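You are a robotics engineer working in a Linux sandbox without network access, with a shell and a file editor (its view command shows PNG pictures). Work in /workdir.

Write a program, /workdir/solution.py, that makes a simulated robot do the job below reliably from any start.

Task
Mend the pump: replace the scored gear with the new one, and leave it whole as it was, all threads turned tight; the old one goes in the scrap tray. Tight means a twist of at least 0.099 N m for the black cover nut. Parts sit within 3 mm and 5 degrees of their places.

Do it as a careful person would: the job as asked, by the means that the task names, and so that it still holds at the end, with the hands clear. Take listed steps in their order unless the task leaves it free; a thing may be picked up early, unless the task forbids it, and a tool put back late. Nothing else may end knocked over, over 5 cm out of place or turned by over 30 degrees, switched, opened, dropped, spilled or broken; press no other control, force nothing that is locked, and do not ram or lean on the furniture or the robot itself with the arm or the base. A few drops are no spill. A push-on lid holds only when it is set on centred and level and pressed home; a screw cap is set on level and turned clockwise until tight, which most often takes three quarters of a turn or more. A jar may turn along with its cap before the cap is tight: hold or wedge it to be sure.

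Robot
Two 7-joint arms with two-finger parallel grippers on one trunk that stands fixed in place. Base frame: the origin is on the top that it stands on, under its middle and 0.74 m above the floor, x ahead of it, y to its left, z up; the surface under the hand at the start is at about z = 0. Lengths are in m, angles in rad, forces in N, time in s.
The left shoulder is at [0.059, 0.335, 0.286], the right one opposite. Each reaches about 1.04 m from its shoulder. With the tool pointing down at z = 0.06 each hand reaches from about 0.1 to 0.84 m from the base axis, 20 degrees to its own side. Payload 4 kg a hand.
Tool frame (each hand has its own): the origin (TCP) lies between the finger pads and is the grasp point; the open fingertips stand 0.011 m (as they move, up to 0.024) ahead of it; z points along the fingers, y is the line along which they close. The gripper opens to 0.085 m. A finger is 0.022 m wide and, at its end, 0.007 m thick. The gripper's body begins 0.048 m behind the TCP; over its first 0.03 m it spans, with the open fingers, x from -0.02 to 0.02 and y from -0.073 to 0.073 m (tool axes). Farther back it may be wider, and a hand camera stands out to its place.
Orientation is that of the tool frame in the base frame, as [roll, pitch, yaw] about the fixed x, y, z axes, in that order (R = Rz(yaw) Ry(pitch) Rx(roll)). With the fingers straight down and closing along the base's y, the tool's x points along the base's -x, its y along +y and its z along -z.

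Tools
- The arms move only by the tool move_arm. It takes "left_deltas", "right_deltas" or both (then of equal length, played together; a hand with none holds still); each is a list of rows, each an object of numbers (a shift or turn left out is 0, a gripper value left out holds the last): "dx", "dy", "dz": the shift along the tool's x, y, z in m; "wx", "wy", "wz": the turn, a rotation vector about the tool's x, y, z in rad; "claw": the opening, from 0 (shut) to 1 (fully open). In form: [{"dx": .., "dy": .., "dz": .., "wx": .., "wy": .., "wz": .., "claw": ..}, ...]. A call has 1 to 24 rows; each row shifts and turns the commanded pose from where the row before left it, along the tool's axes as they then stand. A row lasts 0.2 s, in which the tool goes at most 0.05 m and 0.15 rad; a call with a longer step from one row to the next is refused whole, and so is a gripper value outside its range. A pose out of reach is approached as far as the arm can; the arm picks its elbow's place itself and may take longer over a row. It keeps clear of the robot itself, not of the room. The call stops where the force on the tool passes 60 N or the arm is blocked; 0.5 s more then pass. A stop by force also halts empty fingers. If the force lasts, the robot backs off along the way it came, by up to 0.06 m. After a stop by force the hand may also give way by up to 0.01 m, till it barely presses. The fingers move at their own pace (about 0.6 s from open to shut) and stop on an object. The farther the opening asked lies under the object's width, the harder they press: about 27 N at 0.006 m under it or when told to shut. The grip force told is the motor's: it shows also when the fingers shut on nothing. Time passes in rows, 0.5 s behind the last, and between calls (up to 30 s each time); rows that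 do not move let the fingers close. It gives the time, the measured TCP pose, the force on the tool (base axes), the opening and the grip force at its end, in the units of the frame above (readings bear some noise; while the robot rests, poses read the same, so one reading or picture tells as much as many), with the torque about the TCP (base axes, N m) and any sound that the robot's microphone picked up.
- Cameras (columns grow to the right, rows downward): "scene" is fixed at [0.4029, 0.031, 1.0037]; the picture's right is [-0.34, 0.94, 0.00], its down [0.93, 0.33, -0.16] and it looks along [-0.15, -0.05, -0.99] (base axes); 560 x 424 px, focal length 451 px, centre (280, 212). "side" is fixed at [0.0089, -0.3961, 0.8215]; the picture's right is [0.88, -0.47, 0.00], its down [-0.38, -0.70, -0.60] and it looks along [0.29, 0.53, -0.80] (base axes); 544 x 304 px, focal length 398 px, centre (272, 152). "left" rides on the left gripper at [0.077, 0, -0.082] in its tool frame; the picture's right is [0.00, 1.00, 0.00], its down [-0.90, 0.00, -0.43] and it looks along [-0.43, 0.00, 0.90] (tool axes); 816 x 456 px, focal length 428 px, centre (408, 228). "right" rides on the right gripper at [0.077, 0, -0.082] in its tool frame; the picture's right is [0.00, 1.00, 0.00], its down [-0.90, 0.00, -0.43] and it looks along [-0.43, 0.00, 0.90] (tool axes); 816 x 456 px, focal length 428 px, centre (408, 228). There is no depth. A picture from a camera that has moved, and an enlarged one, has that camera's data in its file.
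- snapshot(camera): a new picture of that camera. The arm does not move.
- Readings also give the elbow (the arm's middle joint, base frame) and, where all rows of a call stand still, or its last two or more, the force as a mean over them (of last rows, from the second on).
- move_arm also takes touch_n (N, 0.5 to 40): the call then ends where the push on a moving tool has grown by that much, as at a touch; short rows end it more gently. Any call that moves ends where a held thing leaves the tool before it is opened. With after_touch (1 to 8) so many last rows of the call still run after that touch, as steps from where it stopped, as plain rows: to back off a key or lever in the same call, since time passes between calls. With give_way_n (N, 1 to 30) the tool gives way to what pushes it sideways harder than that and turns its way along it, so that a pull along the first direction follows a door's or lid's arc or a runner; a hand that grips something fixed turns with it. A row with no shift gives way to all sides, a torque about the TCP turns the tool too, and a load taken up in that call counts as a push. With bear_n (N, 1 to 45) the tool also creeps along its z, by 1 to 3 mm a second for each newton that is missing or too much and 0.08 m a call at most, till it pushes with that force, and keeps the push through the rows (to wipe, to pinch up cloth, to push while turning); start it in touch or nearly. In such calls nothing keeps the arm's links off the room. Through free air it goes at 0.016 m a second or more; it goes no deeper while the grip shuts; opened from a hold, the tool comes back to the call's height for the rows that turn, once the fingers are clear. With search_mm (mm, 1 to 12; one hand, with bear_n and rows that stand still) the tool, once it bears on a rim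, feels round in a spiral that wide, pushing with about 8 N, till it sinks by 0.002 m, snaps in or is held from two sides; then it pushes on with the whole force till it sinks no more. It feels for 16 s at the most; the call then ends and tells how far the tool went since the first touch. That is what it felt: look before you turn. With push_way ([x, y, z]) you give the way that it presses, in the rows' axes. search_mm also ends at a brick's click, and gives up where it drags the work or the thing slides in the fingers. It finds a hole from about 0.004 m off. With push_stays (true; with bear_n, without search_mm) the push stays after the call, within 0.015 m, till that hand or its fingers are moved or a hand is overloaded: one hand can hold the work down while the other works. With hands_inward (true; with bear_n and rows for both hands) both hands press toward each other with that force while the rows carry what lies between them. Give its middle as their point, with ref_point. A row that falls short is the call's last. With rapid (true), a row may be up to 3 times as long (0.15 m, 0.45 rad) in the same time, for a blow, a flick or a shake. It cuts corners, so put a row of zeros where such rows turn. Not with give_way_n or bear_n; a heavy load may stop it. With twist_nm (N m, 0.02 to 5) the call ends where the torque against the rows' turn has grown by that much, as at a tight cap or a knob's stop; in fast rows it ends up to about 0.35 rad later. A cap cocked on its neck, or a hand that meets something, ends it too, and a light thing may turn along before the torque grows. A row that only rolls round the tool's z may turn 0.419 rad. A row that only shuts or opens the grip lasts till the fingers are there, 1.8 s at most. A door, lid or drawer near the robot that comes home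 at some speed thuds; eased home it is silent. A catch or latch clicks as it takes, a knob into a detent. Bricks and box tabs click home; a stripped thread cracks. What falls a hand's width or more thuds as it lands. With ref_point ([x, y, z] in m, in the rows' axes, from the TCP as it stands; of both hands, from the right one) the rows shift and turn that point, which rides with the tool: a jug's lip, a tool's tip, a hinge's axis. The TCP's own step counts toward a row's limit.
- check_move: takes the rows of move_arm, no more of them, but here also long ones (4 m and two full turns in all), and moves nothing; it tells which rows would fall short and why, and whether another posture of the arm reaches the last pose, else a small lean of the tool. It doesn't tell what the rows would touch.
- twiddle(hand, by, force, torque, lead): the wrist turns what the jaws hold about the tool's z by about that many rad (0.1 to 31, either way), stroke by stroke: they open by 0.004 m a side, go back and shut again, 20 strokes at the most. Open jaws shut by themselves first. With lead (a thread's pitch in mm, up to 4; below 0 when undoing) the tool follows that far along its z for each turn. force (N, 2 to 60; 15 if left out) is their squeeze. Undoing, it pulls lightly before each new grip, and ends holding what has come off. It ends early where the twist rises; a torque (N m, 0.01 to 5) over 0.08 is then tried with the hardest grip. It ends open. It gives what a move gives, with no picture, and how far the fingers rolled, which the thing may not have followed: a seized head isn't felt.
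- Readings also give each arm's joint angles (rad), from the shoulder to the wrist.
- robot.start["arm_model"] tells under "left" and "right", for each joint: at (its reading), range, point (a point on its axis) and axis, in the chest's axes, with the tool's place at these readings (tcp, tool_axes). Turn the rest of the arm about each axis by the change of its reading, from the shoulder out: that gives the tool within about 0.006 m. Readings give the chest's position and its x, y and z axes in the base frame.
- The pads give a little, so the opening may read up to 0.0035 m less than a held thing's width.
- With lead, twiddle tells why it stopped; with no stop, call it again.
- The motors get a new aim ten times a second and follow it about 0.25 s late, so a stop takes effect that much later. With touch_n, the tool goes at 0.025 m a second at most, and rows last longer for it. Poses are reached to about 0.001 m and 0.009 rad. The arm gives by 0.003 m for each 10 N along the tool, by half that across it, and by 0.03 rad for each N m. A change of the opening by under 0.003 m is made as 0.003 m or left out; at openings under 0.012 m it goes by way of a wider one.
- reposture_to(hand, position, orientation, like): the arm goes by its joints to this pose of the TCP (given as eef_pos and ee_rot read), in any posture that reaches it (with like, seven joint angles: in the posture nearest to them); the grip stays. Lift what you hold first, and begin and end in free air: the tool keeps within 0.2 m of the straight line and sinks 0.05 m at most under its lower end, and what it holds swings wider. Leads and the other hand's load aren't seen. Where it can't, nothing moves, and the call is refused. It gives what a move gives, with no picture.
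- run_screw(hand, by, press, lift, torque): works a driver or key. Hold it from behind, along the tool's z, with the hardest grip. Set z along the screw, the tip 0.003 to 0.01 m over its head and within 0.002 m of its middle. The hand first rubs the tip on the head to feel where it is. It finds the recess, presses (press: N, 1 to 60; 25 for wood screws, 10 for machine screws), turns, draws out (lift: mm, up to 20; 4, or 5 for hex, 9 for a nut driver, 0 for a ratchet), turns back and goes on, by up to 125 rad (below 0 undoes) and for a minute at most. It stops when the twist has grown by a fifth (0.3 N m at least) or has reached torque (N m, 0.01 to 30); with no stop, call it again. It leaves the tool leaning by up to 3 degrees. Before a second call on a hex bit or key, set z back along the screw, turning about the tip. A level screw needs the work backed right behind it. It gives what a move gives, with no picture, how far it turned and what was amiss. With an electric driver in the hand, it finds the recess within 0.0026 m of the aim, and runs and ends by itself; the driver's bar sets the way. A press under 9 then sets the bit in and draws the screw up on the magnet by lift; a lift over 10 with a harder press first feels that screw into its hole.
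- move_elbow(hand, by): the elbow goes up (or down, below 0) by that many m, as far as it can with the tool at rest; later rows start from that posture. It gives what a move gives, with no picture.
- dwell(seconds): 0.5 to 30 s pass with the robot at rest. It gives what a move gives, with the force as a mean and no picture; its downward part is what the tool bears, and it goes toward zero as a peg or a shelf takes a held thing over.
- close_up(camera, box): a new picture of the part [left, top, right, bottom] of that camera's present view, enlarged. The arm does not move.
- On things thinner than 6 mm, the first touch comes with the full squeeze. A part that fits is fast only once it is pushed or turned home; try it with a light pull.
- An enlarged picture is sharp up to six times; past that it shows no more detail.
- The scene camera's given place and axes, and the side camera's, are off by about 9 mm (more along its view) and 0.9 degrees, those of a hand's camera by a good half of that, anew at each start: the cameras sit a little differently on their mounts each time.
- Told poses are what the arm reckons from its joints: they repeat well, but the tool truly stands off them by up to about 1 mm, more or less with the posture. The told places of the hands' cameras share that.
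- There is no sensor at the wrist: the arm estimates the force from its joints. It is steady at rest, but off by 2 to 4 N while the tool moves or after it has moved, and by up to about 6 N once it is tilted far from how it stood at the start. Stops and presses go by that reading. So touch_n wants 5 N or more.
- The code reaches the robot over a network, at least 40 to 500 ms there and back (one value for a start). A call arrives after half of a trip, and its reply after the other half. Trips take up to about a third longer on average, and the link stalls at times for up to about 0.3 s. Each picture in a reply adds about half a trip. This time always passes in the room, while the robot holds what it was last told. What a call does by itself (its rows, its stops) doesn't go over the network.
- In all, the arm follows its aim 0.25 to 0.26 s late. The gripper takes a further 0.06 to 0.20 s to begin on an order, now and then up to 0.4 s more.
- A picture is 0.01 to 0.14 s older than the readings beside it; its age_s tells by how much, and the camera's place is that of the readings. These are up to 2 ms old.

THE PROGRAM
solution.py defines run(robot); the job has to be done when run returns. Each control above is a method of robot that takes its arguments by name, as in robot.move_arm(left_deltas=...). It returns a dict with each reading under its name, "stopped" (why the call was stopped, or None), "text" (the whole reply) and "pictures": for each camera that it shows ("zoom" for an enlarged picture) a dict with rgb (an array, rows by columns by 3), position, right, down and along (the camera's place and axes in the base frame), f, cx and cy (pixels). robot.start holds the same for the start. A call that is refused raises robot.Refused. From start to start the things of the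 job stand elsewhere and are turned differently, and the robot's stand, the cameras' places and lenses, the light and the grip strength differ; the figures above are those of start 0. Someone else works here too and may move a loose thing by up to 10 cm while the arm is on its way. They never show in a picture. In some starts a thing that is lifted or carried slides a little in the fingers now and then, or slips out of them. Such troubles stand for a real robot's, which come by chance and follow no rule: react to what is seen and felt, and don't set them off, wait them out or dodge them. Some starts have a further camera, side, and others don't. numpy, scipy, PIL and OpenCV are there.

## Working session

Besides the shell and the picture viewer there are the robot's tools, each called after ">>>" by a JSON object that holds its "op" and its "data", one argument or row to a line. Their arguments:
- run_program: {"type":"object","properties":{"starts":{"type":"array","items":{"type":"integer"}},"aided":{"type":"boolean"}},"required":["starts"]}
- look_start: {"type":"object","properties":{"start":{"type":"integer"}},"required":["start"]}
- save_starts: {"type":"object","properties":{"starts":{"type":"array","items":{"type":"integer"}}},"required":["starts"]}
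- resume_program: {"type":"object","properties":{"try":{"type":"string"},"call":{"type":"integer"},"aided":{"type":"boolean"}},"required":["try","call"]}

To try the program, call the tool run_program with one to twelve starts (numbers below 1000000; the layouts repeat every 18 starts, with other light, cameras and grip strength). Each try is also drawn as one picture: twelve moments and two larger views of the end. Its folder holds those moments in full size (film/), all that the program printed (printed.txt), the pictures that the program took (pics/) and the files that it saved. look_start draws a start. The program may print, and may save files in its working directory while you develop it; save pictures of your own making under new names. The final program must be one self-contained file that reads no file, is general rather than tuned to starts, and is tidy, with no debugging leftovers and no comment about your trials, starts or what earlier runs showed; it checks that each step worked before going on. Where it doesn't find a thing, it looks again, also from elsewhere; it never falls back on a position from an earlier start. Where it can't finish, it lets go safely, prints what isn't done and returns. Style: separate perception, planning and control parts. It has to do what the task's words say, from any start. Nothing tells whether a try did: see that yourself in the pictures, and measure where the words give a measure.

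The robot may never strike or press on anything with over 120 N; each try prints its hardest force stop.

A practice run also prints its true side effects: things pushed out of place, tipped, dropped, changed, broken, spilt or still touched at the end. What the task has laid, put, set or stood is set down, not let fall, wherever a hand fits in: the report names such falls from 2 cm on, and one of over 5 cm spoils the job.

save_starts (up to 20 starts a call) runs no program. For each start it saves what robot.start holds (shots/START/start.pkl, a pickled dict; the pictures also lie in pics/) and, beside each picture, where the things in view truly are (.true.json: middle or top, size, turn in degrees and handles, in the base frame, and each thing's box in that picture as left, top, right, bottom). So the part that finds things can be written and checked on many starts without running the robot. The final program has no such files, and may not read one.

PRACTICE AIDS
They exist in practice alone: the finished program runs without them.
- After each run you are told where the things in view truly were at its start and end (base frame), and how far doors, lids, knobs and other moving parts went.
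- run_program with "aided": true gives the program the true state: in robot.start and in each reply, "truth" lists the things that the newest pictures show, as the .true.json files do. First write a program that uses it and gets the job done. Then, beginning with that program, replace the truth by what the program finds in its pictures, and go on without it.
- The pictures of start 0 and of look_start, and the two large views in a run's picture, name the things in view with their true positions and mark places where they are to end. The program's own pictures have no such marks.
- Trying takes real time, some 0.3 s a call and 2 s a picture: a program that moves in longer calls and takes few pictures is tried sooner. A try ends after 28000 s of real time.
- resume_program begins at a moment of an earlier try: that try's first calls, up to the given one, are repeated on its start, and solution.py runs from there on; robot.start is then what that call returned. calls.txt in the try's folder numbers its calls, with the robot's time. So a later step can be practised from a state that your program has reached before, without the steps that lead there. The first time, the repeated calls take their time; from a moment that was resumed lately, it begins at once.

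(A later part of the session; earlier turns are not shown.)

```bash
cd /workdir && cat src/a_geometry.py src/b_edges.py
```

```text
"""Replaces the scored gear of a gear pump with the new one.

The nuts and the cover come off, the scored gear goes into the scrap tray, the new gear is meshed
with the drive gear, and the cover and the nuts go back on, each nut turned tight.

Parts: geometry, perception, planning, control, and the job itself. Poses are 4 x 4 matrices.
"""
import contextlib
import functools
import itertools
import math
from dataclasses import dataclass

import cv2
import numpy as np
from scipy.spatial.transform import Rotation

MM = 1e-3
DEG = math.pi / 180
X, Y, Z = np.eye(3)
ATTEMPTS = 12


class Setback(Exception):
    """A step did not work out; it may be tried again."""


class Missing(Setback):
    """A thing is not where it was thought to be."""

    def __init__(self, thing):
        super().__init__(f"the {thing.name} is not where it was")
        self.thing = thing


class Slip(Setback):
    """A held part has left the fingers."""

    def __init__(self, part):
        super().__init__(f"the {part.name} has left the fingers")
        self.part = part


class Trouble(Exception):
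    """A step did not work out and cannot be put right."""


# ======================================================================================
# Geometry
# ======================================================================================

def pose(position=(0, 0, 0), turn=(0, 0, 0)):
    """A pose from a position and a rotation vector."""
    T = np.eye(4)
    T[:3, :3] = cv2.Rodrigues(np.array(turn, float))[0]
    T[:3, 3] = position
    return T


def upright(position, yaw=0.0):
    return pose(position, (0, 0, yaw))


def inverse(T):
    out = np.eye(4)
    out[:3, :3] = T[:3, :3].T
    out[:3, 3] = -T[:3, :3].T @ T[:3, 3]
    return out


def carry(T, points):
    return np.asarray(points) @ T[:3, :3].T + T[:3, 3]


def shifted(T, by):
    """The pose moved along the base axes."""
    return pose(by) @ T


def turn_of(T):
    return Rotation.from_matrix(T[:3, :3]).as_rotvec()


def yaw_of(T):
    return math.atan2(T[1, 0] - T[0, 1], T[0, 0] + T[1, 1])


def tilt_of(T):
    return math.acos(np.clip(T[2, 2], -1, 1))


def apart(A, B):
    """The distance and the angle between two poses."""
    between = inverse(A) @ B
    return length(between[:3, 3]), length(turn_of(between))


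def blend(A, B, share):
    between = inverse(A) @ B
    return A @ pose(share * between[:3, 3], share * turn_of(between))


def on_ray(eye, points, height):
    """Where the rays from an eye through points are at this height."""
    rays = points - eye
    return eye + rays * (height - eye[2]) / rays[..., 2:]


def crossing(first, second):
    """Where two rays, each given by two points, come nearest to each other; and by how much they miss."""
    (a, b), (c, d) = first, second
    shares = np.linalg.lstsq(np.column_stack([b - a, c - d]), c - a, rcond=None)[0]
    near, other = a + shares[0] * (b - a), c + shares[1] * (d - c)
    return (near + other) / 2, length(near - other)


def wrap(angle, period=2 * math.pi):
    return (angle + period / 2) % period - period / 2


def unit(v):
    return v / np.maximum(np.linalg.norm(v, axis=-1, keepdims=True), 1e-12)


def length(v):
    return float(np.linalg.norm(v))


# ======================================================================================
# Perception: edge models and fitting them to pictures
# ======================================================================================

def work_area(height, cell):
    """The places of a grid over the bench: rows along y, columns along x."""
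    x, y = np.meshgrid(np.arange(0.04, 0.66, cell), np.arange(-0.52, 0.52, cell))
    return np.dstack([x, y, np.full_like(x, height)])


def ring(x, y, radius, corners=36, turn=0.0):
    angles = turn + np.arange(corners) * 2 * math.pi / corners
    return np.stack([x + radius * np.cos(angles), y + radius * np.sin(angles)], 1)


def hull(*outlines):
    points = np.concatenate(outlines)
    return points[cv2.convexHull(points.astype(np.float32), returnPoints=False).ravel()]


class Shape:
    """The edges of a part, and a height map that tells which of them an eye can see.

    It is built from upright blocks and holes whose outlines run anticlockwise, in mm. The edges are
    sampled every `spacing` mm. `face` is the height of its most telling outline, and it looks the
    same after a turn by `period`. On a flat floor it can rest at any of `tilts`. A shape that is not
    `maskable` belongs to the gripper itself.
    """

    def __init__(self, radius, spacing, face=0.0, period=2 * math.pi, tilts=(0.0,), maskable=True):
        self.radius, self.spacing, self.face, self.period = radius, spacing, face, period
        self.tilts, self.maskable, self.bottom = tilts, maskable, 0.0
        self.cell, self.step = spacing / 8, 1.25 * spacing * MM
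        self.heights = np.full((int(2 * radius / self.cell),) * 2, -np.inf, np.float32)
        self.samples = np.zeros((0, 13))

    def block(self, outline, foot, top, edges=("top", "sides")):
        inside = self._mask(outline)
        self.heights[inside] = np.maximum(self.heights[inside], top)
        self.bottom = min(self.bottom, foot)
        self._outline(outline, foot, top, edges)

    def hole(self, outline, foot, top, edges=("top",)):
        inside = self._mask(outline)
        self.heights[inside] = np.minimum(self.heights[inside], foot)
        self._outline(outline[::-1], foot, top, edges)

    def _mask(self, outline):
        mask = np.zeros(self.heights.shape, np.uint8)
        cells = (outline + self.radius) / self.cell - 0.5
        cv2.fillPoly(mask, [np.round(cells * 16).astype(np.int32)], 1, shift=4)
        return mask > 0

    def _outline(self, outline, foot, top, edges):
        """Adds samples as rows of: point, tangent, normals of the two faces, smooth or not."""
        corners = np.pad(outline, ((0, 0), (0, 1)))
        sides = np.roll(corners, -1, 0) - corners
        spans = np.linalg.norm(sides, axis=1)
        tangents = unit(sides)
        normals = np.cross(tangents, Z)
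        count = max(12, round(spans.sum() / self.spacing))
        along = (np.arange(count) + 0.37) * spans.sum() / count
        side = np.searchsorted(np.cumsum(spans), along)
        rim = corners[side] + tangents[side] * (along - (np.cumsum(spans) - spans)[side])[:, None]
        if "top" in edges:
            self._add(rim + top * Z, tangents[side], normals[side], Z, False)
        if "foot" in edges:
            self._add(rim + foot * Z, tangents[side], normals[side], -Z, False)
        if "sides" in edges:
            before = np.roll(normals, 1, 0)
            smooth = (before * normals).sum(1) > math.cos(35 * DEG)
            count = max(1, round((top - foot) / self.spacing))
            for height in foot + (np.arange(count) + 0.5) * (top - foot) / count:
                self._add(corners + height * Z, Z, before, normals, smooth)

    def _add(self, points, tangents, first, second, smooth):
        columns = np.broadcast_arrays(points, tangents, first, second)
        flags = np.broadcast_to(smooth, len(points))[:, None]
        self.samples = np.vstack([self.samples, np.hstack([*columns, flags])])

    def drop(self, unwanted):
        """Leaves out the samples for which unwanted(x, y, z) holds."""
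        self.samples = self.samples[~unwanted(*self.samples[:, :3].T)]

    def visible(self, eye):
        """Which samples are edges in sight of an eye at this place (m, in the shape's frame)."""
        rows = self.samples
        rays = unit(eye / MM - rows[:, :3])
        first, second = (rows[:, 6:9] * rays).sum(1) > 0, (rows[:, 9:12] * rays).sum(1) > 0
        index = np.flatnonzero(np.where(rows[:, 12] > 0, first != second, first | second))
        starts = rows[index, :3] + 2.5 * self.cell * unit(rows[index, 6:9] + rows[index, 9:12])
        steps = self.cell * np.cumsum(np.linspace(1, 10, 60))
        return index[~self.contains(starts[:, None] + steps[:, None] * rays[index, None]).any(1)]

    def contains(self, points):
        """Which points (mm, in the shape's frame) lie inside it."""
        cells = np.clip(((points[..., :2] + self.radius) / self.cell).astype(int), 0, len(self.heights) - 1)
        return (self.bottom < points[..., 2]) & (points[..., 2] < self.heights[cells[..., 1], cells[..., 0]])

    def lowest(self, T):
        """The height of the shape's lowest point when it is at this pose."""
        return carry(T, self.samples[:, :3] * MM)[:, 2].min()

    def middle(self):
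        return self.samples[:, :3].mean(0) * MM

    def box(self, margin=0.0):
        """The corners (m) of a box round the shape."""
        low, high = self.samples[:, :3].min(0) * MM - margin, self.samples[:, :3].max(0) * MM + margin
        return np.array(list(itertools.product(*zip(low, high))))

    def edges(self, eye):
        """The points (m) and tangents of the edges in sight."""
        rows = self.samples[self.visible(eye)]
        return rows[:, :3] * MM, rows[:, 3:6]


class View:
    """One picture, with the camera's pose in the base frame."""

    def __init__(self, picture, camera):
        self.rgb = np.asarray(picture["rgb"], np.float32)
        self.f = picture["f"]
        self.centre = np.array([picture["cx"], picture["cy"]]) - 0.5
        self.camera = camera
        self.clear = np.zeros(self.rgb.shape[:2], np.uint8)
        self.clear[3:-3, 3:-3] = 1
        self._blurred, self._directions = {}, {}

    def pixels(self, points):
        """Where points given in the camera's frame show."""
        return self.centre + self.f * points[..., :2] / np.maximum(points[..., 2:], 1e-3)

    def project(self, points):
        return self.pixels(carry(inverse(self.camera), points))

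    def hide(self, points):
        """Marks the part of the picture that a convex body (camera's frame) covers."""
        outline = cv2.convexHull(np.round(self.pixels(points)).astype(np.int32))
        cv2.fillConvexPoly(self.clear, outline, 0)

    def is_clear(self, pixels):
        return lookup(self.clear, pixels, cv2.INTER_NEAREST) > 0

    def blurred(self, sigma):
        level = max(0, round(2 * math.log2(sigma / 0.7)))
        if level not in self._blurred:
            self._blurred[level] = cv2.GaussianBlur(self.rgb, (0, 0), 0.7 * 2 ** (level / 2))
        return self._blurred[level]

    def directions(self, sigma):
        level = max(0, round(math.log2(sigma)))
        if level not in self._directions:
            self._directions[level] = edge_directions(self.blurred(1.0), 2.0 ** level)
        return self._directions[level]

    def plan(self, height, cell):
        """The work area as it would look from straight above if it all lay at this height.

        Gives the image, which of its cells are in sight, and their places.
        """
        places = work_area(height, cell)
        pixels = self.project(places)
        blur = 0.4 * cell * self.f / (self.camera[2, 3] - height)
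        return lookup(self.blurred(blur), pixels), self.is_clear(pixels), places

    def lines(self, T, points, tangents):
        """Pixels and unit normals of edges of a shape that stands at T in the camera's frame."""
        here = self.pixels(carry(T, points))
        along = unit(self.pixels(carry(T, points + 1e-4 * tangents)) - here)
        return here, along[:, ::-1] * (1, -1)

    def nearest_edges(self, pixels, normals, reach):
        """How far along its normal each pixel lies from a clear edge, and how clear that is (0 to 1)."""
        step = max(0.6, reach / 9)
        offsets = np.arange(-11, 12) * step
        across = pixels[:, None] + offsets[:, None] * normals[:, None]
        along = normals[:, None, ::-1] * (1, -1) * max(step, 1.5)
        image = self.blurred(0.8 * step)
        profile = sum(lookup(image, across + k * along) for k in (-1, 0, 1)) / 3
        slope = np.linalg.norm(profile[:, 2:] - profile[:, :-2], axis=2)
        contrast = slope / (profile[:, 1:-1].mean(2) + 25)
        left, middle, right = slope[:, :-2], slope[:, 1:-1], slope[:, 2:]
        strength = np.where((middle > left) & (middle >= right), contrast[:, 1:-1], 0)
        strength = strength ** 2 / (strength ** 2 + 0.1 ** 2)
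        best = np.argmax(strength * np.exp(-(offsets[2:-2] / reach) ** 2), axis=1)
        rows = np.arange(len(pixels))
        left, middle, right = left[rows, best], middle[rows, best], right[rows, best]
        fraction = 0.5 * (right - left) / np.maximum(2 * middle - left - right, 1e-6)
        return offsets[2:-2][best] + np.clip(fraction, -1, 1) * step, strength[rows, best]


def edge_directions(image, sigma):
    """Cosine and sine of twice the gradient's angle, fading to 0 where there is no edge."""
    image = np.log(image + 15)
    gx, gy = (cv2.Sobel(image, -1, *order, scale=1 / 8) for order in ((1, 0), (0, 1)))
    xx, yy, xy = (cv2.transform(a * b, np.ones((1, 3))) for a, b in ((gx, gx), (gy, gy), (gx, gy)))
    tensor = cv2.GaussianBlur(np.dstack([xx - yy, 2 * xy, xx + yy]), (0, 0), 1.0)
    return cv2.GaussianBlur(tensor[..., :2] / (tensor[..., 2:] + 0.03 ** 2), (0, 0), sigma)


def doubled(normals):
    return np.stack([2 * normals[:, 0] ** 2 - 1, 2 * normals[:, 0] * normals[:, 1]], 1)


def lookup(image, pixels, how=cv2.INTER_LINEAR):
    """The image's values at any array of pixel positions; 0 outside it."""
    flat = pixels.reshape(-1, 2).astype(np.float32)
    padded = np.zeros((len(flat) // 1024 + 1, 1024, 2), np.float32)
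    padded.reshape(-1, 2)[:len(flat)] = flat
    values = cv2.remap(image, padded, None, how).reshape(-1, *image.shape[2:])
    return values[:len(flat)].reshape(*pixels.shape[:-1], *image.shape[2:])


def sighted(shape, view, T):
    """The edges of a shape at T (camera's frame) that the picture should show."""
    points, tangents = shape.edges(inverse(T)[:3, 3])
    pixels = view.pixels(carry(T, points))
    inside = np.all((pixels > 3) & (pixels < np.array(view.clear.shape[::-1]) - 4), axis=1)
    keep = view.is_clear(pixels) if shape.maskable else inside
    return points[keep], tangents[keep]


def adjust(sightings, spread, reaches):
    """Finds the parameters that lay edge models on the edges in pictures.

    Each sighting is (shape, view, place); place(x) gives the shape's pose in the camera's frame.
    `spread` is how far each parameter may well lie from 0, `reaches` how far (m) to look for an
    edge in each round. Returns the parameters, and the share of each model's edges that were found.
    """
    spread = np.asarray(spread, float)
    x = np.zeros(len(spread))
    for reach in reaches:
        matches = []
        for shape, view, place in sightings:
            T = place(x)
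            points, tangents = sighted(shape, view, T)
            if len(points) < 12:
                matches.append(None)
                continue
            pixels, normals = view.lines(T, points, tangents)
            scale = max(2.0, reach * view.f / carry(T, points)[:, 2].mean())
            offsets, strength = view.nearest_edges(pixels, normals, scale)
            matches.append((points, pixels + offsets[:, None] * normals, normals, strength, scale / 3))
        found = [(view, place, match) for (_, view, place), match in zip(sightings, matches) if match]
        if not found:
            return x, [0.0] * len(sightings)

        def misses(x):
            return np.concatenate([((view.pixels(carry(place(x), m[0])) - m[1]) * m[2]).sum(1) / m[4]
                                   for view, place, m in found])

        strength = np.concatenate([m[3] for *_, m in found])
        miss = misses(x)
        slopes = np.stack([(misses(x + 1e-3 * row) - miss) / 1e-3 for row in np.diag(spread)], 1)
        change = np.zeros(len(x))
        for _ in range(5):
            weights = 0.25 * strength / (1 + (miss + slopes @ change) ** 2) ** 2
            normal = slopes.T @ (slopes * weights[:, None]) + np.eye(len(x))
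            change = -np.linalg.solve(normal, slopes.T @ (weights * miss) + x / spread)
        x = x + change * spread
    hits = iter(np.split((np.abs(misses(x)) < 1.5) & (strength > 0.3), np.cumsum([len(m[0]) for *_, m in found])))
    return x, [float(next(hits).mean()) if match else 0.0 for match in matches]


def agreement(shape, view, T, shifts, tolerance):
    """For a shape at T, moved by each shift (camera's frame): how well the picture's edges follow it."""
    points, tangents = shape.edges(inverse(T)[:3, 3])
    if len(points) < 12:
        return np.zeros(len(shifts))
    pick = np.linspace(0, len(points) - 1, min(160, len(points))).astype(int)
    _, normals = view.lines(T, points[pick], tangents[pick])
    pixels = view.pixels((carry(T, points[pick]) + shifts[:, None]).astype(np.float32))
    votes = (lookup(view.directions(tolerance * view.f / T[2, 3]), pixels) * doubled(normals)).sum(2)
    if not shape.maskable:
        return votes.mean(1)
    clear = view.is_clear(pixels)
    return (votes * clear).sum(1) / np.maximum(clear.sum(1), 0.4 * len(pick))


def grid(spans, steps):
    """All combinations of evenly spaced values within plus or minus each span."""
    axes = [np.linspace(-span, span, 2 * math.ceil(span / step - 1e-6) + 1)
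            for span, step in np.broadcast(spans, steps)]
    return np.stack(np.meshgrid(*axes, indexing="ij"), -1).reshape(-1, len(axes))


def change(x):
    """A pose from a shift and three turns: about z first, then about y, then about x."""
    return pose(x[:3], x[3] * X) @ pose(turn=x[4] * Y) @ pose(turn=x[5] * Z)


def locate(shape, view, frame, spans, spread, within, tries=3):
    """Finds a shape that is expected at frame @ within; gives its pose and the share of edges found.

    It is searched within `spans` (three shifts and three turns of the frame). What has no span may
    still be off by `spread`.
    """
    spans = np.asarray(spans, float)
    step = shape.step
    seen = inverse(view.camera) @ frame
    shifts = grid(spans[:3], step)
    starts = []
    for turn in grid(spans[3:], step / (0.6 * shape.radius * MM)):
        T = seen @ change([0, 0, 0, *turn]) @ within
        scores = agreement(shape, view, T, shifts @ seen[:3, :3].T, step / 2)
        starts.append((scores.max(), np.r_[shifts[scores.argmax()], turn]))
    spread = np.where(spans > 0, np.maximum(spans, spread), spread)
    found = []
    for start in [np.zeros(6)] + [start for _, start in sorted(starts, key=lambda item: -item[0])[:tries]]:
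        x, (support,) = adjust([(shape, view, lambda x: seen @ change(start + x) @ within)], spread,
                               step * np.array([1.2, 0.8, 0.5, 0.3, 0.2]))
        found.append((frame @ change(start + x) @ within, support))
    return max(found, key=lambda item: item[1])


def peaks(score, places, apart, count):
    """The cells of the highest scores, at least `apart` (m) from one another."""
    score = score.copy()
    for _ in range(count):
        cell = np.unravel_index(np.argmax(score), score.shape)
        if score[cell] <= 0:
            return
        yield cell
        score[np.abs(places[..., :2] - places[cell][:2]).max(2) < apart] = 0


def scan(shape, view, floor, count):
    """The likeliest poses anywhere in the picture of a shape that stands upright at this height."""
    cell = 0.75 * shape.step
    image, clear, places = view.plan(floor + shape.face * MM, cell)
    field = edge_directions(image, 0.7) * cv2.erode(clear.astype(np.uint8), np.ones((7, 7)))[..., None]
    rim = shape.samples[(np.abs(shape.samples[:, 2] - shape.face) < 0.01) & (shape.samples[:, 5] == 0)]
    half = math.ceil(np.linalg.norm(rim[:, :2], axis=1).max() * MM / cell)
    best, best_yaw = np.zeros(clear.shape, np.float32), np.zeros(clear.shape, np.float32)
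    for yaw in np.arange(0, shape.period, min(2 / half, shape.period / 6)):
        turn = upright((0, 0, 0), yaw)
        columns, rows = (np.round(carry(turn, rim[:, :3])[:, :2] * MM / cell).astype(int) + half).T
        kernel = np.zeros((2 * half + 1, 2 * half + 1, 2), np.float32)
        np.add.at(kernel, (rows, columns), -doubled(carry(turn, rim[:, 3:6])) / len(rim))
        score = sum(cv2.filter2D(field[..., k], -1, kernel[..., k]) for k in (0, 1))
        best_yaw[score > best] = yaw
        best = np.maximum(best, score)
    return [upright((*places[cell][:2], floor), best_yaw[cell]) for cell in peaks(best, places, half * cell, count)]


def spots(view, radius, count):
    """The places on the bench where a patch of about this radius stands out most from what is round it."""
    image, clear, places = view.plan(0, radius / 4)
    colours = cv2.GaussianBlur(np.log(image + 15), (0, 0), 1.6)
    around = [np.roll(colours, np.round(offset).astype(int), (0, 1)) for offset in ring(0, 0, 7, 8)]
    contrast = np.sort(np.linalg.norm(around - colours, axis=3), axis=0)[:3].mean(0)
    inside = cv2.erode(clear.astype(np.uint8), np.ones((7, 7)))
    return [places[cell] for cell in peaks(contrast * inside, places, radius, count)]
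```

```bash
cd /workdir && cat src/c_models.py
```

```text
# ======================================================================================
# Perception: the parts' shapes (mm)
# ======================================================================================
# The pump's frame lies on the bench under its middle, with y toward the single stud.

STUDS = ((0, 51), (-38, -43), (38, -43))
DRIVE, IDLER = (0, -21), (0, 11)
POCKET_FLOOR, BODY_TOP, COVER_TOP, THREAD_TOP, STUD_TOP, PUMP_TOP = 44.0, 68.0, 76.25, 83.85, 88.3, 106.0
BOARD_TOP, PLATE_TOP, TRAY_FLOOR, TRAY_RIM = 14.0, 20.7, 4.0, 30.0
TOOTH, FLAT, PITCH = 36 * DEG, 60 * DEG, 1.25


def in_pump(centre, height):
    return pose(np.array([*centre, height]) * MM)


def rounded_box(half_x, half_y, radius):
    return hull(*(ring(a * (half_x - radius), b * (half_y - radius), radius, 24) for a in (1, -1) for b in (1, -1)))


def housing_outline():
    return hull(*(ring(*stud, 11.05, 48) for stud in STUDS), ring(*DRIVE, 33.1, 24), ring(*IDLER, 33.1, 24))


def add_cover(shape, foot):
    shape.block(housing_outline(), foot, foot + COVER_TOP - BODY_TOP, ("top", "foot"))
    shape.block(hull(ring(*DRIVE, 13), ring(*IDLER, 13)), foot, foot + 24, ())
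    shape.block(ring(*DRIVE, 9.2), foot + 24, foot + 25.5, ("top",))
    shape.block(ring(*IDLER, 10), foot + 24, foot + 27.2, ("top",))


def add_shaft(shape, centre, foot, top):
    shape.block(ring(*centre, 6.5), foot, top - 1.55)
    shape.block(ring(*centre, 5), top - 1.55, top, ("top",))


@functools.cache
def pump_shape(covered):
    shape = Shape(100, 2, face=COVER_TOP if covered else BODY_TOP)
    shape.block(rounded_box(62.1, 80.1, 6.4), BOARD_TOP, PLATE_TOP, ("top",))
    for x, y in ((50.1, 68.1), (-50.1, 68.1), (50.1, -68.1), (-50.1, -68.1)):
        shape.block(ring(x, y, 7.15), 24, 24.8, ("top",))
        shape.block(ring(x, y, 5), 24.8, 29, ())
    shape.block(rounded_box(60, 11, 1) + (0, -5), 24, 60, ())
    shape.block(housing_outline(), 24, BODY_TOP, ("sides",) if covered else ("sides", "top"))
    if covered:
        add_cover(shape, BODY_TOP)
    else:
        for centre in (DRIVE, IDLER):
            shape.hole(ring(*centre, 20.6), POCKET_FLOOR, BODY_TOP)
        shape.drop(lambda x, y, z: (np.abs(x) < 21) & (np.abs(y + 5) < 9))
    add_shaft(shape, DRIVE, BODY_TOP + (25.5 if covered else 0), PUMP_TOP)
    for stud in STUDS:
        shape.block(ring(*stud, 7 if covered else 4), BODY_TOP, THREAD_TOP, () if covered else ("sides",))
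        shape.block(ring(*stud, 2.6), THREAD_TOP, STUD_TOP, ("top",))
    return shape


@functools.cache
def cover_shape():
    shape = Shape(70, 1.5, face=COVER_TOP - BODY_TOP)
    add_cover(shape, 0)
    for stud in STUDS:
        shape.hole(ring(*stud, 4.43), 0, COVER_TOP - BODY_TOP)
    shape.hole(ring(*DRIVE, 7.1), 0, 25.5)
    return shape


def teeth(flank):
    """A gear's outline from one flank's (radius, half width) points; a tooth points along x."""
    tooth = np.concatenate([np.array(flank) * (1, -1), flank[::-1]])
    return np.concatenate([tooth @ upright((0, 0, 0), k * TOOTH)[:2, :2].T for k in range(10)])


@functools.cache
def gear_shape(sunk=False, top=46.0):
    """A gear; of one that is sunk in the pump only the top and the shaft show."""
    shape = Shape(22, 0.9, face=24, period=TOOTH, tilts=(0.0, 90 * DEG, 120 * DEG))
    flanks = () if sunk else ("foot", "sides")
    shape.block(teeth([(11.6, 2.6), (14.3, 2.5), (17, 1.8), (19.2, 0.8)]), 1.3, 22.5, flanks)
    shape.block(teeth([(11.6, 1.45), (15, 1.33), (18.2, 0.75)]), 22.5, 24, ("top",))
    add_shaft(shape, (0, 0), 24, top)
    return shape


@functools.cache
def nut_shape():
    """A flange nut; two of its corners lie on x."""
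    shape = Shape(10, 0.5, face=11.05, period=FLAT, tilts=(0.0, 97.5 * DEG, math.pi))
    shape.block(ring(0, 0, 7.84), 0, 0.6, ("foot",))
    shape.block(ring(0, 0, 7.5, 6), 2, 10.23)
    shape.block(ring(0, 0, 6.8, 6), 10.23, 11.05, ("top",))
    shape.hole(ring(0, 0, 4.15), 0, 11.05, ("top", "foot"))
    return shape


@functools.cache
def tray_shape():
    shape = Shape(100, 4, face=TRAY_RIM, period=math.pi)
    shape.block(rounded_box(59.5, 79.5, 10), 0, TRAY_RIM, ("top",))
    shape.hole(rounded_box(54, 74, 8), TRAY_FLOOR, TRAY_RIM, ())
    return shape


@functools.cache
def pad_shape():
    """A finger pad: y runs along the finger and is 0 at its tip, z is 0 on the gripping face."""
    shape = Shape(40, 0.8, maskable=False)
    outline = hull(ring(6.07, -4.93, 4.93, 32), ring(-6.07, -4.93, 4.93, 32), np.array([[11, -37.62], [-11, -37.62]]))
    shape.block(outline, -6.63, -1.58, ("foot", "sides"))
    shape.block(outline, -1.58, 0, ("foot", "top"))
    shape.drop(lambda x, y, z: (y < -37.61) & (np.abs(x) < 10.99))
    return shape


def fingertip(opening):
    """How far the fingertips stand ahead of the grasp point; their linkage swings on an arc."""
    return math.sqrt(0.05715 ** 2 - (opening / 2 - 0.0056) ** 2) - 0.03268


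def pad_pose(opening, side):
    """Where the pad on one side (0 or 1) stands in the hand's frame."""
    return upright((0, 0, 0), side * math.pi) @ pose((0, -opening / 2 - 0.12 * MM, -fingertip(opening)), -X * math.pi / 2)


def finger_boxes(opening):
    """The corners of boxes (hand's frame) that together enclose both fingers."""
    face, tip = opening / 2 / MM, -fingertip(opening) / MM
    boxes = (((-11, 11.3), (face - 0.1, face + 7.2), (tip + 1, tip + 38)),
             ((-8, 8), (face, face + 16), (tip + 6, tip + 38)),
             ((-14, 14), (face + 2, face + 40), (tip + 38, 60)))
    return [np.array([(x, side * y, z) for x in xs for y in ys for z in zs]) * MM
            for xs, ys, zs in boxes for side in (1, -1)]


@functools.cache
def hand_points(opening):
    """Points (hand's frame) all through the fingers, the gripper's body, the camera and the wrist."""
    boxes = [(box.min(0), box.max(0), 5 * MM) for box in finger_boxes(opening + 3 * MM)]
    for sides in (((-20, 20), (-73, 73), (48, 78)), ((-60, 45), (-45, 45), (78, 150)),
                  ((40, 100), (-18, 18), (72, 125)), ((-45, 85), (-48, 48), (135, 250))):
        boxes.append((*np.transpose(sides) * MM, 10 * MM))
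    return np.concatenate([(low + high) / 2 + grid((high - low) / 2, step) for low, high, step in boxes])


@dataclass(frozen=True)
class Grip:
    """How a part is held: where the fingertips go (own frame), its width there and the jaws' opening round it.

    The hand may stand at any of `yaws` to the part and at any of `leans`, the earlier the better.
    """
    tips: tuple
    width: float
    opening: float
    yaws: tuple = (0.0, math.pi)
    leans: tuple = (0.0,)
    round: bool = False

    def leaning(self, lean):
        """The pose of a hand that leans so far toward its camera, with its fingertips down to the origin's height."""
        hinge = (4.93 + 6.07 * (math.cos(lean) + abs(math.sin(lean)))) * MM
        return pose(hinge * Z, lean * Y) @ pose((fingertip(self.width) - 11 * MM) * Z)


NUT_GRIP = Grip((0, 0, 2.6 * MM), 13 * MM, 20 * MM, tuple(np.arange(6) * FLAT))
COVER_GRIP = Grip((0, -5 * MM, 10.5 * MM), 26 * MM, 40 * MM, (90 * DEG, -90 * DEG))
GEAR_GRIP = Grip((0, 0, 27.5 * MM), 13 * MM, 22 * MM, tuple(np.arange(40) * 9 * DEG),
                 tuple(np.array([0, 15, -15, 30, -30]) * DEG), round=True)

# A part that has fallen over is held across its body, with the hand leaning so that it can roll it upright.
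ROLL_LEANS = tuple(np.array([25, -35, 12, -20, 0]) * DEG)
FALLEN_NUT_GRIP = Grip((0, 0, 5 * MM), 15.5 * MM, 24 * MM, leans=ROLL_LEANS)
FALLEN_GEAR_GRIP = Grip((0, 0, 12 * MM), 37.5 * MM, 50 * MM, leans=ROLL_LEANS)
```

```bash
cd /workdir && cat src/d_seeing.py
```

```text
# ======================================================================================
# Perception: cameras, things and the bench
# ======================================================================================

FIXED = 1e-6
SMALL = 15.0


class Camera:
    """The camera on one hand. It learns how it sits there by looking at the finger pads."""

    def __init__(self, arm, picture):
        self.arm = arm
        told = np.eye(4)
        told[:3] = np.column_stack([picture[key] for key in ("right", "down", "along", "position")])
        self.told_mount = self.mount = inverse(arm.pose) @ told
        self.whole = View(picture, told)

    def view(self, points=None, subject=None):
        """A new picture, enlarged to these points if given. What the hand covers is hidden, but for the subject."""
        arm = self.arm
        if points is None:
            picture = arm.robot.snapshot(camera=arm.name)["pictures"][arm.name]
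        else:
            picture = arm.robot.close_up(camera=arm.name, box=self._window(points))["pictures"]["zoom"]
        view = View(picture, arm.pose @ self.mount)
        for box in finger_boxes(arm.opening):
            view.hide(carry(inverse(self.mount), box))
        if arm.load not in (None, subject):
            view.hide(carry(inverse(self.mount) @ arm.load.place, arm.load.outline(2 * MM)))
        return view

    def _window(self, points):
        pixels = self.whole.pixels(carry(inverse(self.arm.pose @ self.mount), points))
        full = np.array(self.whole.clear.shape[::-1])
        low, high = np.clip(pixels.min(0), 0, full), np.clip(pixels.max(0), 0, full)
        size = full * np.clip(((high - low) / full).max(), 0.2, 1)
        corner = np.clip((low + high - size) / 2, 0, full - size)
        return [int(round(value)) for value in (*corner, *(corner + size))]

    def find_pads(self):
        """Sets the mount roughly, from one picture of the open fingers."""
        view, hand = self.view(), inverse(self.told_mount)
        shifts = grid((0.010, 0.010, 0.016), (0.001, 0.001, 0.002))
        score = sum(agreement(pad_shape(), view, hand @ pad_pose(self.arm.opening, side), shifts, 0.6 * MM)
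                    for side in (0, 1))
        self.mount = inverse(shifted(hand, shifts[score.argmax()]))

    def view_pads(self, sides):
        """An enlarged picture of these pads, as fit_mount takes it."""
        opening = self.arm.opening
        corners = [carry(self.arm.pose @ pad_pose(opening, side), pad_shape().box(3 * MM)) for side in sides]
        return self.view(np.concatenate(corners)), opening, sides

    def fit_mount(self, pictures):
        """Sets the mount finely; tells whether the pads were seen well."""
        hand = inverse(self.mount)
        sightings = [(pad_shape(), view, lambda x, k=k, opening=opening, side=side:
                      hand @ change(x) @ pad_pose(opening + x[6 + k], side))
                     for k, (view, opening, sides) in enumerate(pictures) for side in sides]
        spread = [4 * MM] * 3 + [0.008] * 3 + [0.1 * MM] * len(pictures)
        x, supports = adjust(sightings, spread, np.array([1.5, 1, 0.5, 0.3, 0.2]) * MM)
        self.mount = inverse(hand @ change(x))
        return min(supports) > 0.5


class Thing:
    """Something that the job deals with. It goes along with its host: another thing, a hand or none.

    It counts as seen when `enough` of its edges are found. Parts that are handled have `grips`: one for
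    when they stand, and maybe one for when they have fallen over.
    """

    def __init__(self, name, shape, enough, *grips):
        self.name, self.shape, self.enough, self.grips = name, shape, enough, grips
        self.host, self.place, self.former, self.fallen = None, np.eye(4), None, False

    @property
    def pose(self):
        return self.place if self.host is None else self.host.pose @ self.place

    @property
    def grip(self):
        return self.grips[-1 if self.fallen else 0]

    def put(self, T, host=None):
        self.host, self.place = host, T if host is None else inverse(host.pose) @ T

    def outline(self, margin):
        """Points (own frame) whose hull encloses the thing with a margin."""
        points = self.shape.samples[:, :3] * MM
        return points + margin * unit(points - points.mean(0))

    def corners(self, margin):
        return carry(self.pose, self.shape.box(margin))


def fit_resting(shape, view, expected, reach, turn, rise=FIXED):
    """Finds a shape that rests within `reach`, `turn` and `rise` of a pose; gives its pose and support."""
    face = shape.face * MM * Z
    frame = pose(carry(expected, face))
    spans, spread = (reach, reach, 0, 0, 0, min(turn, shape.period / 2)), (0, 0, rise, 4 * rise, 4 * rise, 0)
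    found, support = locate(shape, view, frame, spans, spread, inverse(frame) @ expected)
    return upright(carry(found, face), yaw_of(found @ inverse(expected))) @ inverse(frame) @ expected, support


def fit_loose(shape, view, spot, floors):
    """Finds the likeliest way for a shape to lie on one of these floors, where the picture shows a spot."""
    reach, lean = 0.35 * shape.radius * MM, 0.1 if shape.radius > SMALL else FIXED
    fits = []
    for floor, tilt in itertools.product(floors, shape.tilts):
        rest = pose(turn=tilt * Y) @ pose(turn=shape.period / 2 * Z) @ pose(-shape.middle())
        frame = pose(on_ray(view.camera[:3, 3], spot, floor - shape.lowest(rest)))
        turn = math.pi if math.sin(tilt) > 0.1 else shape.period / 2
        fits.append(locate(shape, view, frame, (reach, reach, 0, 0, 0, turn), (0, 0, 10 * MM, lean, lean, 0), rest))
    return max(fits, key=lambda fit: fit[1])


def fit_along(shape, view, eye, seeming):
    """Finds a shape that seemed to have some pose from another eye, and so how far from that it really is."""
    middle, lean = carry(seeming, shape.middle()), 0.05 if shape.radius > SMALL else FIXED
    frame = pose(middle, np.cross(Z, unit(eye - middle)))
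    found, support = locate(shape, view, frame, (2 * MM, 2 * MM, 24 * MM, 0, 0, 0), (0, 0, 0, lean, lean, 0.05),
                            inverse(frame) @ seeming)
    again = carry(found, shape.middle())
    middle, miss = crossing((eye, middle), (view.camera[:3, 3], again))
    return shifted(found, middle - again), support if miss < 3 * MM else 0.0


def fit_held(part, view, hand, slack):
    """Finds a part that may have slid and swung between the pads, by `slack` times a little.

    A small part doesn't tell its distance from the camera, so it is taken to have slid straight down.
    """
    between = inverse(part.place)
    pivot = upright(np.add(part.grip.tips, (0, 0, 6 * MM)), yaw_of(between))
    spin = part.shape.period / 2 if part.grip.round else 0
    across = 3 * MM * slack if part.shape.radius > SMALL else 0
    spans = (across, 0, 3 * MM * slack, 0, 8 * DEG * slack, spin)
    spread = (FIXED, 1 * MM, 0, FIXED, 0, 0.02)
    return locate(part.shape, view, hand @ part.place @ pivot, spans, spread, inverse(pivot))


def height_over(seat, found, view):
    """How far above its seat a part is that must be on the seat's axis and seems to be at `found`."""
    eye = view.camera[:3, 3]
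    ray = found[:3, 3] - eye
    share = (seat[:2, 3] - eye[:2]) @ ray[:2] / (ray[:2] @ ray[:2])
    return eye[2] + share * ray[2] - seat[2, 3]


def tints(colours):
    """Colours without their brightness."""
    logs = np.log(colours + 8)
    return logs - logs.mean(-1, keepdims=True)


def redness(colours):
    """Above 0 for the tray's red, below 0 for green, blue and the brown of wood."""
    red, green, blue = np.moveaxis(tints(colours), -1, 0)
    return np.minimum(red - green, red - 2 * green + blue)


def is_red_inside(view, tray):
    pixels = view.project(carry(tray, grid((0.05, 0.07, 0), 0.005) + TRAY_RIM * MM * Z))
    pixels = pixels[view.is_clear(pixels)]
    red = redness(lookup(view.blurred(2), pixels))
    return len(red) > 100 and np.mean(red > 0.15) > 0.5 and np.mean(red < -0.3) < 0.08


def red_patch(view):
    """The pose of the largest red patch in a picture, with y along its length; a list of one or none."""
    image, clear, places = view.plan(TRAY_RIM * MM, 2 * MM)
    red = cv2.medianBlur(((redness(image) > 0.15) & clear).astype(np.uint8), 3)
    _, labels, sizes, _ = cv2.connectedComponentsWithStats(red)
    if sizes[1:, 4].max(initial=0) < 1000:
        return []
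    centre, (wide, long), turn = cv2.minAreaRect(np.float32(places[labels == 1 + sizes[1:, 4].argmax(), :2]))
    return [upright((*centre, 0), (turn + (90 if wide > long else 0)) * DEG)]


class Bench:
    """Maps of where the green mat is bare, and of where things stand that are no part of the job."""

    CELL = 3 * MM

    def __init__(self):
        self.places = work_area(0, self.CELL)
        self.bare, self.foreign = np.zeros((2, *self.places.shape[:2]), bool)
        self.heights, self.mat = np.zeros(self.bare.shape), None

    def update(self, view):
        image, clear, _ = view.plan(0, self.CELL)
        tint = tints(image)
        if self.mat is None:
            self.mat = np.median(tint[clear & (tint.argmax(2) == 1)], 0)
        matches = np.linalg.norm(tint - self.mat, axis=2) < 0.65 * length(self.mat)
        self.bare[clear] = cv2.medianBlur(matches.astype(np.uint8), 3)[clear] > 0

    def survey(self, view, known):
        """Renews both maps from high above. What is neither mat, wood nor a known body is taken to rise steeply."""
        self.update(view)
        image, clear, _ = view.plan(0, self.CELL)
        red, _, blue = np.moveaxis(tints(image), -1, 0)
        foreign = self._without(~self.bare & (red - blue < 0.45), [on_ray(view.camera[:3, 3], body, 0) for body in known])
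        self.foreign[clear] = foreign[clear] > 0
        self.heights = 4 * self.CELL * cv2.distanceTransform(self.foreign.astype(np.uint8), cv2.DIST_L2, 5)

    def room(self, outline, obstacles):
        """For every cell: how much bare mat would lie round an outline that was put there, with these obstacles."""
        polygon = cv2.convexHull(np.round(outline[:, :2] / self.CELL).astype(np.int32))
        half = np.abs(polygon).max()
        footprint = cv2.fillConvexPoly(np.zeros((2 * half + 1,) * 2, np.uint8), polygon + half, 1)
        bare = np.pad(self._without(self.bare, obstacles), 1)
        return cv2.erode(cv2.distanceTransform(bare, cv2.DIST_L2, 5)[1:-1, 1:-1], footprint) * self.CELL

    def cells(self, points):
        """The rows and columns of the cells under points."""
        cells = np.round((points - self.places[0, 0])[..., 1::-1] / self.CELL).astype(int)
        return tuple(np.clip(cells, 0, np.array(self.bare.shape) - 1).T)

    def _without(self, mask, bodies):
        mask = mask.astype(np.uint8)
        for points in bodies:
            cv2.fillConvexPoly(mask, cv2.convexHull(np.column_stack(self.cells(points)[::-1]).astype(np.int32)), 0)
        return mask


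class Scene:
    """What is known of the things on the bench, and the looks that renew it."""

    def __init__(self):
        self.bench = Bench()
        self.pump = Thing("pump", pump_shape(True), 0.55)
        self.tray = Thing("scrap tray", tray_shape(), 0.4)
        self.cover = Thing("cover", cover_shape(), 0.55, COVER_GRIP)
        self.drive = Thing("drive gear", gear_shape(True, PUMP_TOP - POCKET_FLOOR), 0.45)
        self.old_gear = Thing("scored gear", gear_shape(True), 0.45, GEAR_GRIP, FALLEN_GEAR_GRIP)
        self.new_gear = Thing("new gear", gear_shape(), 0.45, GEAR_GRIP, FALLEN_GEAR_GRIP)
        self.nuts = [Thing(f"{which} nut", nut_shape(), 0.4, NUT_GRIP, FALLEN_NUT_GRIP)
                     for which in ("first", "second", "third")]
        self.parts = [self.cover, self.old_gear, self.new_gear, *self.nuts]
        self.things = [self.pump, self.tray, self.drive, *self.parts]
        self.cover.put(in_pump((0, 0), BODY_TOP), self.pump)
        self.drive.put(in_pump(DRIVE, POCKET_FLOOR), self.pump)
        self.old_gear.put(in_pump(IDLER, POCKET_FLOOR), self.pump)
        for nut, stud in zip(self.nuts, STUDS):
            nut.put(in_pump(stud, COVER_TOP), self.pump)

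    def move(self, thing, T, host=None):
        """Notes where a thing is now, and with that what shows of the pump and the gears."""
        thing.put(T, host)
        self.pump.shape = pump_shape(self.cover.host is self.pump)
        for gear in (self.old_gear, self.new_gear):
            gear.shape = gear_shape(True) if gear.host is self.pump else gear_shape()

    def sees(self, thing, view, reach=4 * MM):
        """Whether a picture shows a thing about where it should be; if so, its pose is renewed."""
        turn = math.pi if thing.shape.period <= FLAT and not thing.fallen else 3 * DEG
        rise = 1 * MM if thing is self.pump else FIXED
        found, support = fit_resting(thing.shape, view, thing.pose, reach, turn, rise)
        if support < thing.enough or (thing is self.tray and not is_red_inside(view, found)):
            return False
        thing.put(found, thing.host)
        return True

    def look_at(self, camera, thing, reach=4 * MM):
        return self.sees(thing, camera.view(thing.corners(reach + 3 * MM)), reach)

    def confirm(self, camera, *things):
        """Makes sure that things are still about where they were, and renews their poses."""
        for thing in filter(None, things):
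            if not self.look_at(camera, thing):
                raise Missing(thing)

    def look_at_load(self, arm):
        """Renews how the held part sits between the fingers."""
        part = arm.load
        for slack in (1, 3):
            view = arm.camera.view(part.corners(5 * MM * slack), subject=part)
            found, support = fit_held(part, view, arm.pose, slack)
            if support > part.enough:
                return part.put(found, arm)
        raise Setback(f"the {part.name} can't be made out between the fingers")

    def look_at_nut(self, camera, nut, stud):
        """Renews the yaw of a nut on its stud, and its height if that is clearly not as reckoned."""
        view = camera.view()
        reckoned = nut.place[2, 3]
        if not (self.sees(self.pump, view, 2 * MM) and self.sees(nut, view, 2 * MM)):
            raise Setback(f"the {nut.name} can't be made out on its stud")
        foot = self.pump.pose @ in_pump(stud, 0)
        height = height_over(foot, nut.pose, view)
        height = reckoned if abs(height - reckoned) < 1 * MM else height
        nut.put(upright(foot[:3, 3] + height * Z, yaw_of(nut.pose)), self.pump)

    def is_in_tray(self, T):
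        return np.all(np.abs((inverse(self.tray.pose) @ T)[:2, 3]) < (0.055, 0.075))


class Search:
    """The search for one thing in pictures from high above. A loose part has to show from two places."""

    def __init__(self, scene, thing):
        self.scene, self.thing, self.lead = scene, thing, None

    def finds(self, camera, view):
        """Goes on with a whole picture from a new place; tells whether the thing is found now."""
        scene, thing = self.scene, self.thing
        if not thing.grips:
            return self._finds_standing(camera, view)
        if thing.host is scene.pump and scene.look_at(camera, thing):
            return True
        shape = gear_shape() if thing.grips[0] is GEAR_GRIP else thing.shape
        if self.lead:
            eye, seeming = self.lead
            found, support = fit_along(shape, camera.view(carry(seeming, shape.box(12 * MM))), eye, seeming)
            if support > thing.enough:
                self._settle(shape, found)
                return True
        self.lead = self._best_lead(camera, view, shape)
        return False

    def _finds_standing(self, camera, view):
        thing, last = self.thing, self.thing.pose
        for candidate in red_patch(view) if thing is self.scene.tray else scan(thing.shape, view, 0, 4):
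            thing.put(candidate)
            if self.scene.look_at(camera, thing, 2 * thing.shape.step):
                return True
        thing.put(last)
        return False

    def _best_lead(self, camera, view, shape):
        """Looks closely at what might be the part; gives the eye and the pose that it seems to have, or None."""
        eye, radius = view.camera[:3, 3], 0.8 * shape.radius * MM
        twins = [on_ray(eye, carry(other.pose, other.shape.middle()), 0) for other in self.scene.things
                 if other is not self.thing and other.shape.radius == shape.radius]
        lead, best = None, self.thing.enough
        for spot in spots(view, radius, 16):
            if all(length(spot - twin) > radius for twin in twins):
                over_pump = length(on_ray(eye, spot, BODY_TOP * MM)[:2] - self.scene.pump.pose[:2, 3]) < 0.07
                floors = np.array([BOARD_TOP / 2, BODY_TOP, STUD_TOP][:3 if over_pump else 1]) * MM
                found, support = fit_loose(shape, camera.view(spot + grid((2 * radius,) * 2 + (0,), 1)), spot, floors)
                if support > best:
                    lead, best = (eye, found), support
                if best > 0.7:
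                    break
        return lead

    def _settle(self, shape, found):
        """Notes the part's pose: upright and on a known floor if it is nearly so."""
        scene, part = self.scene, self.thing
        if tilt_of(found) < 4 * DEG:
            found = upright(found[:3, 3], yaw_of(found))
        in_tray = scene.is_in_tray(found @ pose(shape.middle()))
        floors = [TRAY_FLOOR] if in_tray else [0, BOARD_TOP, PLATE_TOP, POCKET_FLOOR, BODY_TOP, COVER_TOP]
        gap = min((floor * MM - shape.lowest(found) for floor in floors), key=abs)
        stayed = length((found - part.pose)[:2, 3]) < 3 * MM and tilt_of(found) < 4 * DEG
        host = scene.tray if in_tray else scene.pump if stayed and part.host is scene.pump else None
        scene.move(part, shifted(found, gap * Z) if abs(gap) < 3.5 * MM else found, host)
        part.fallen = tilt_of(found) > 35 * DEG
```

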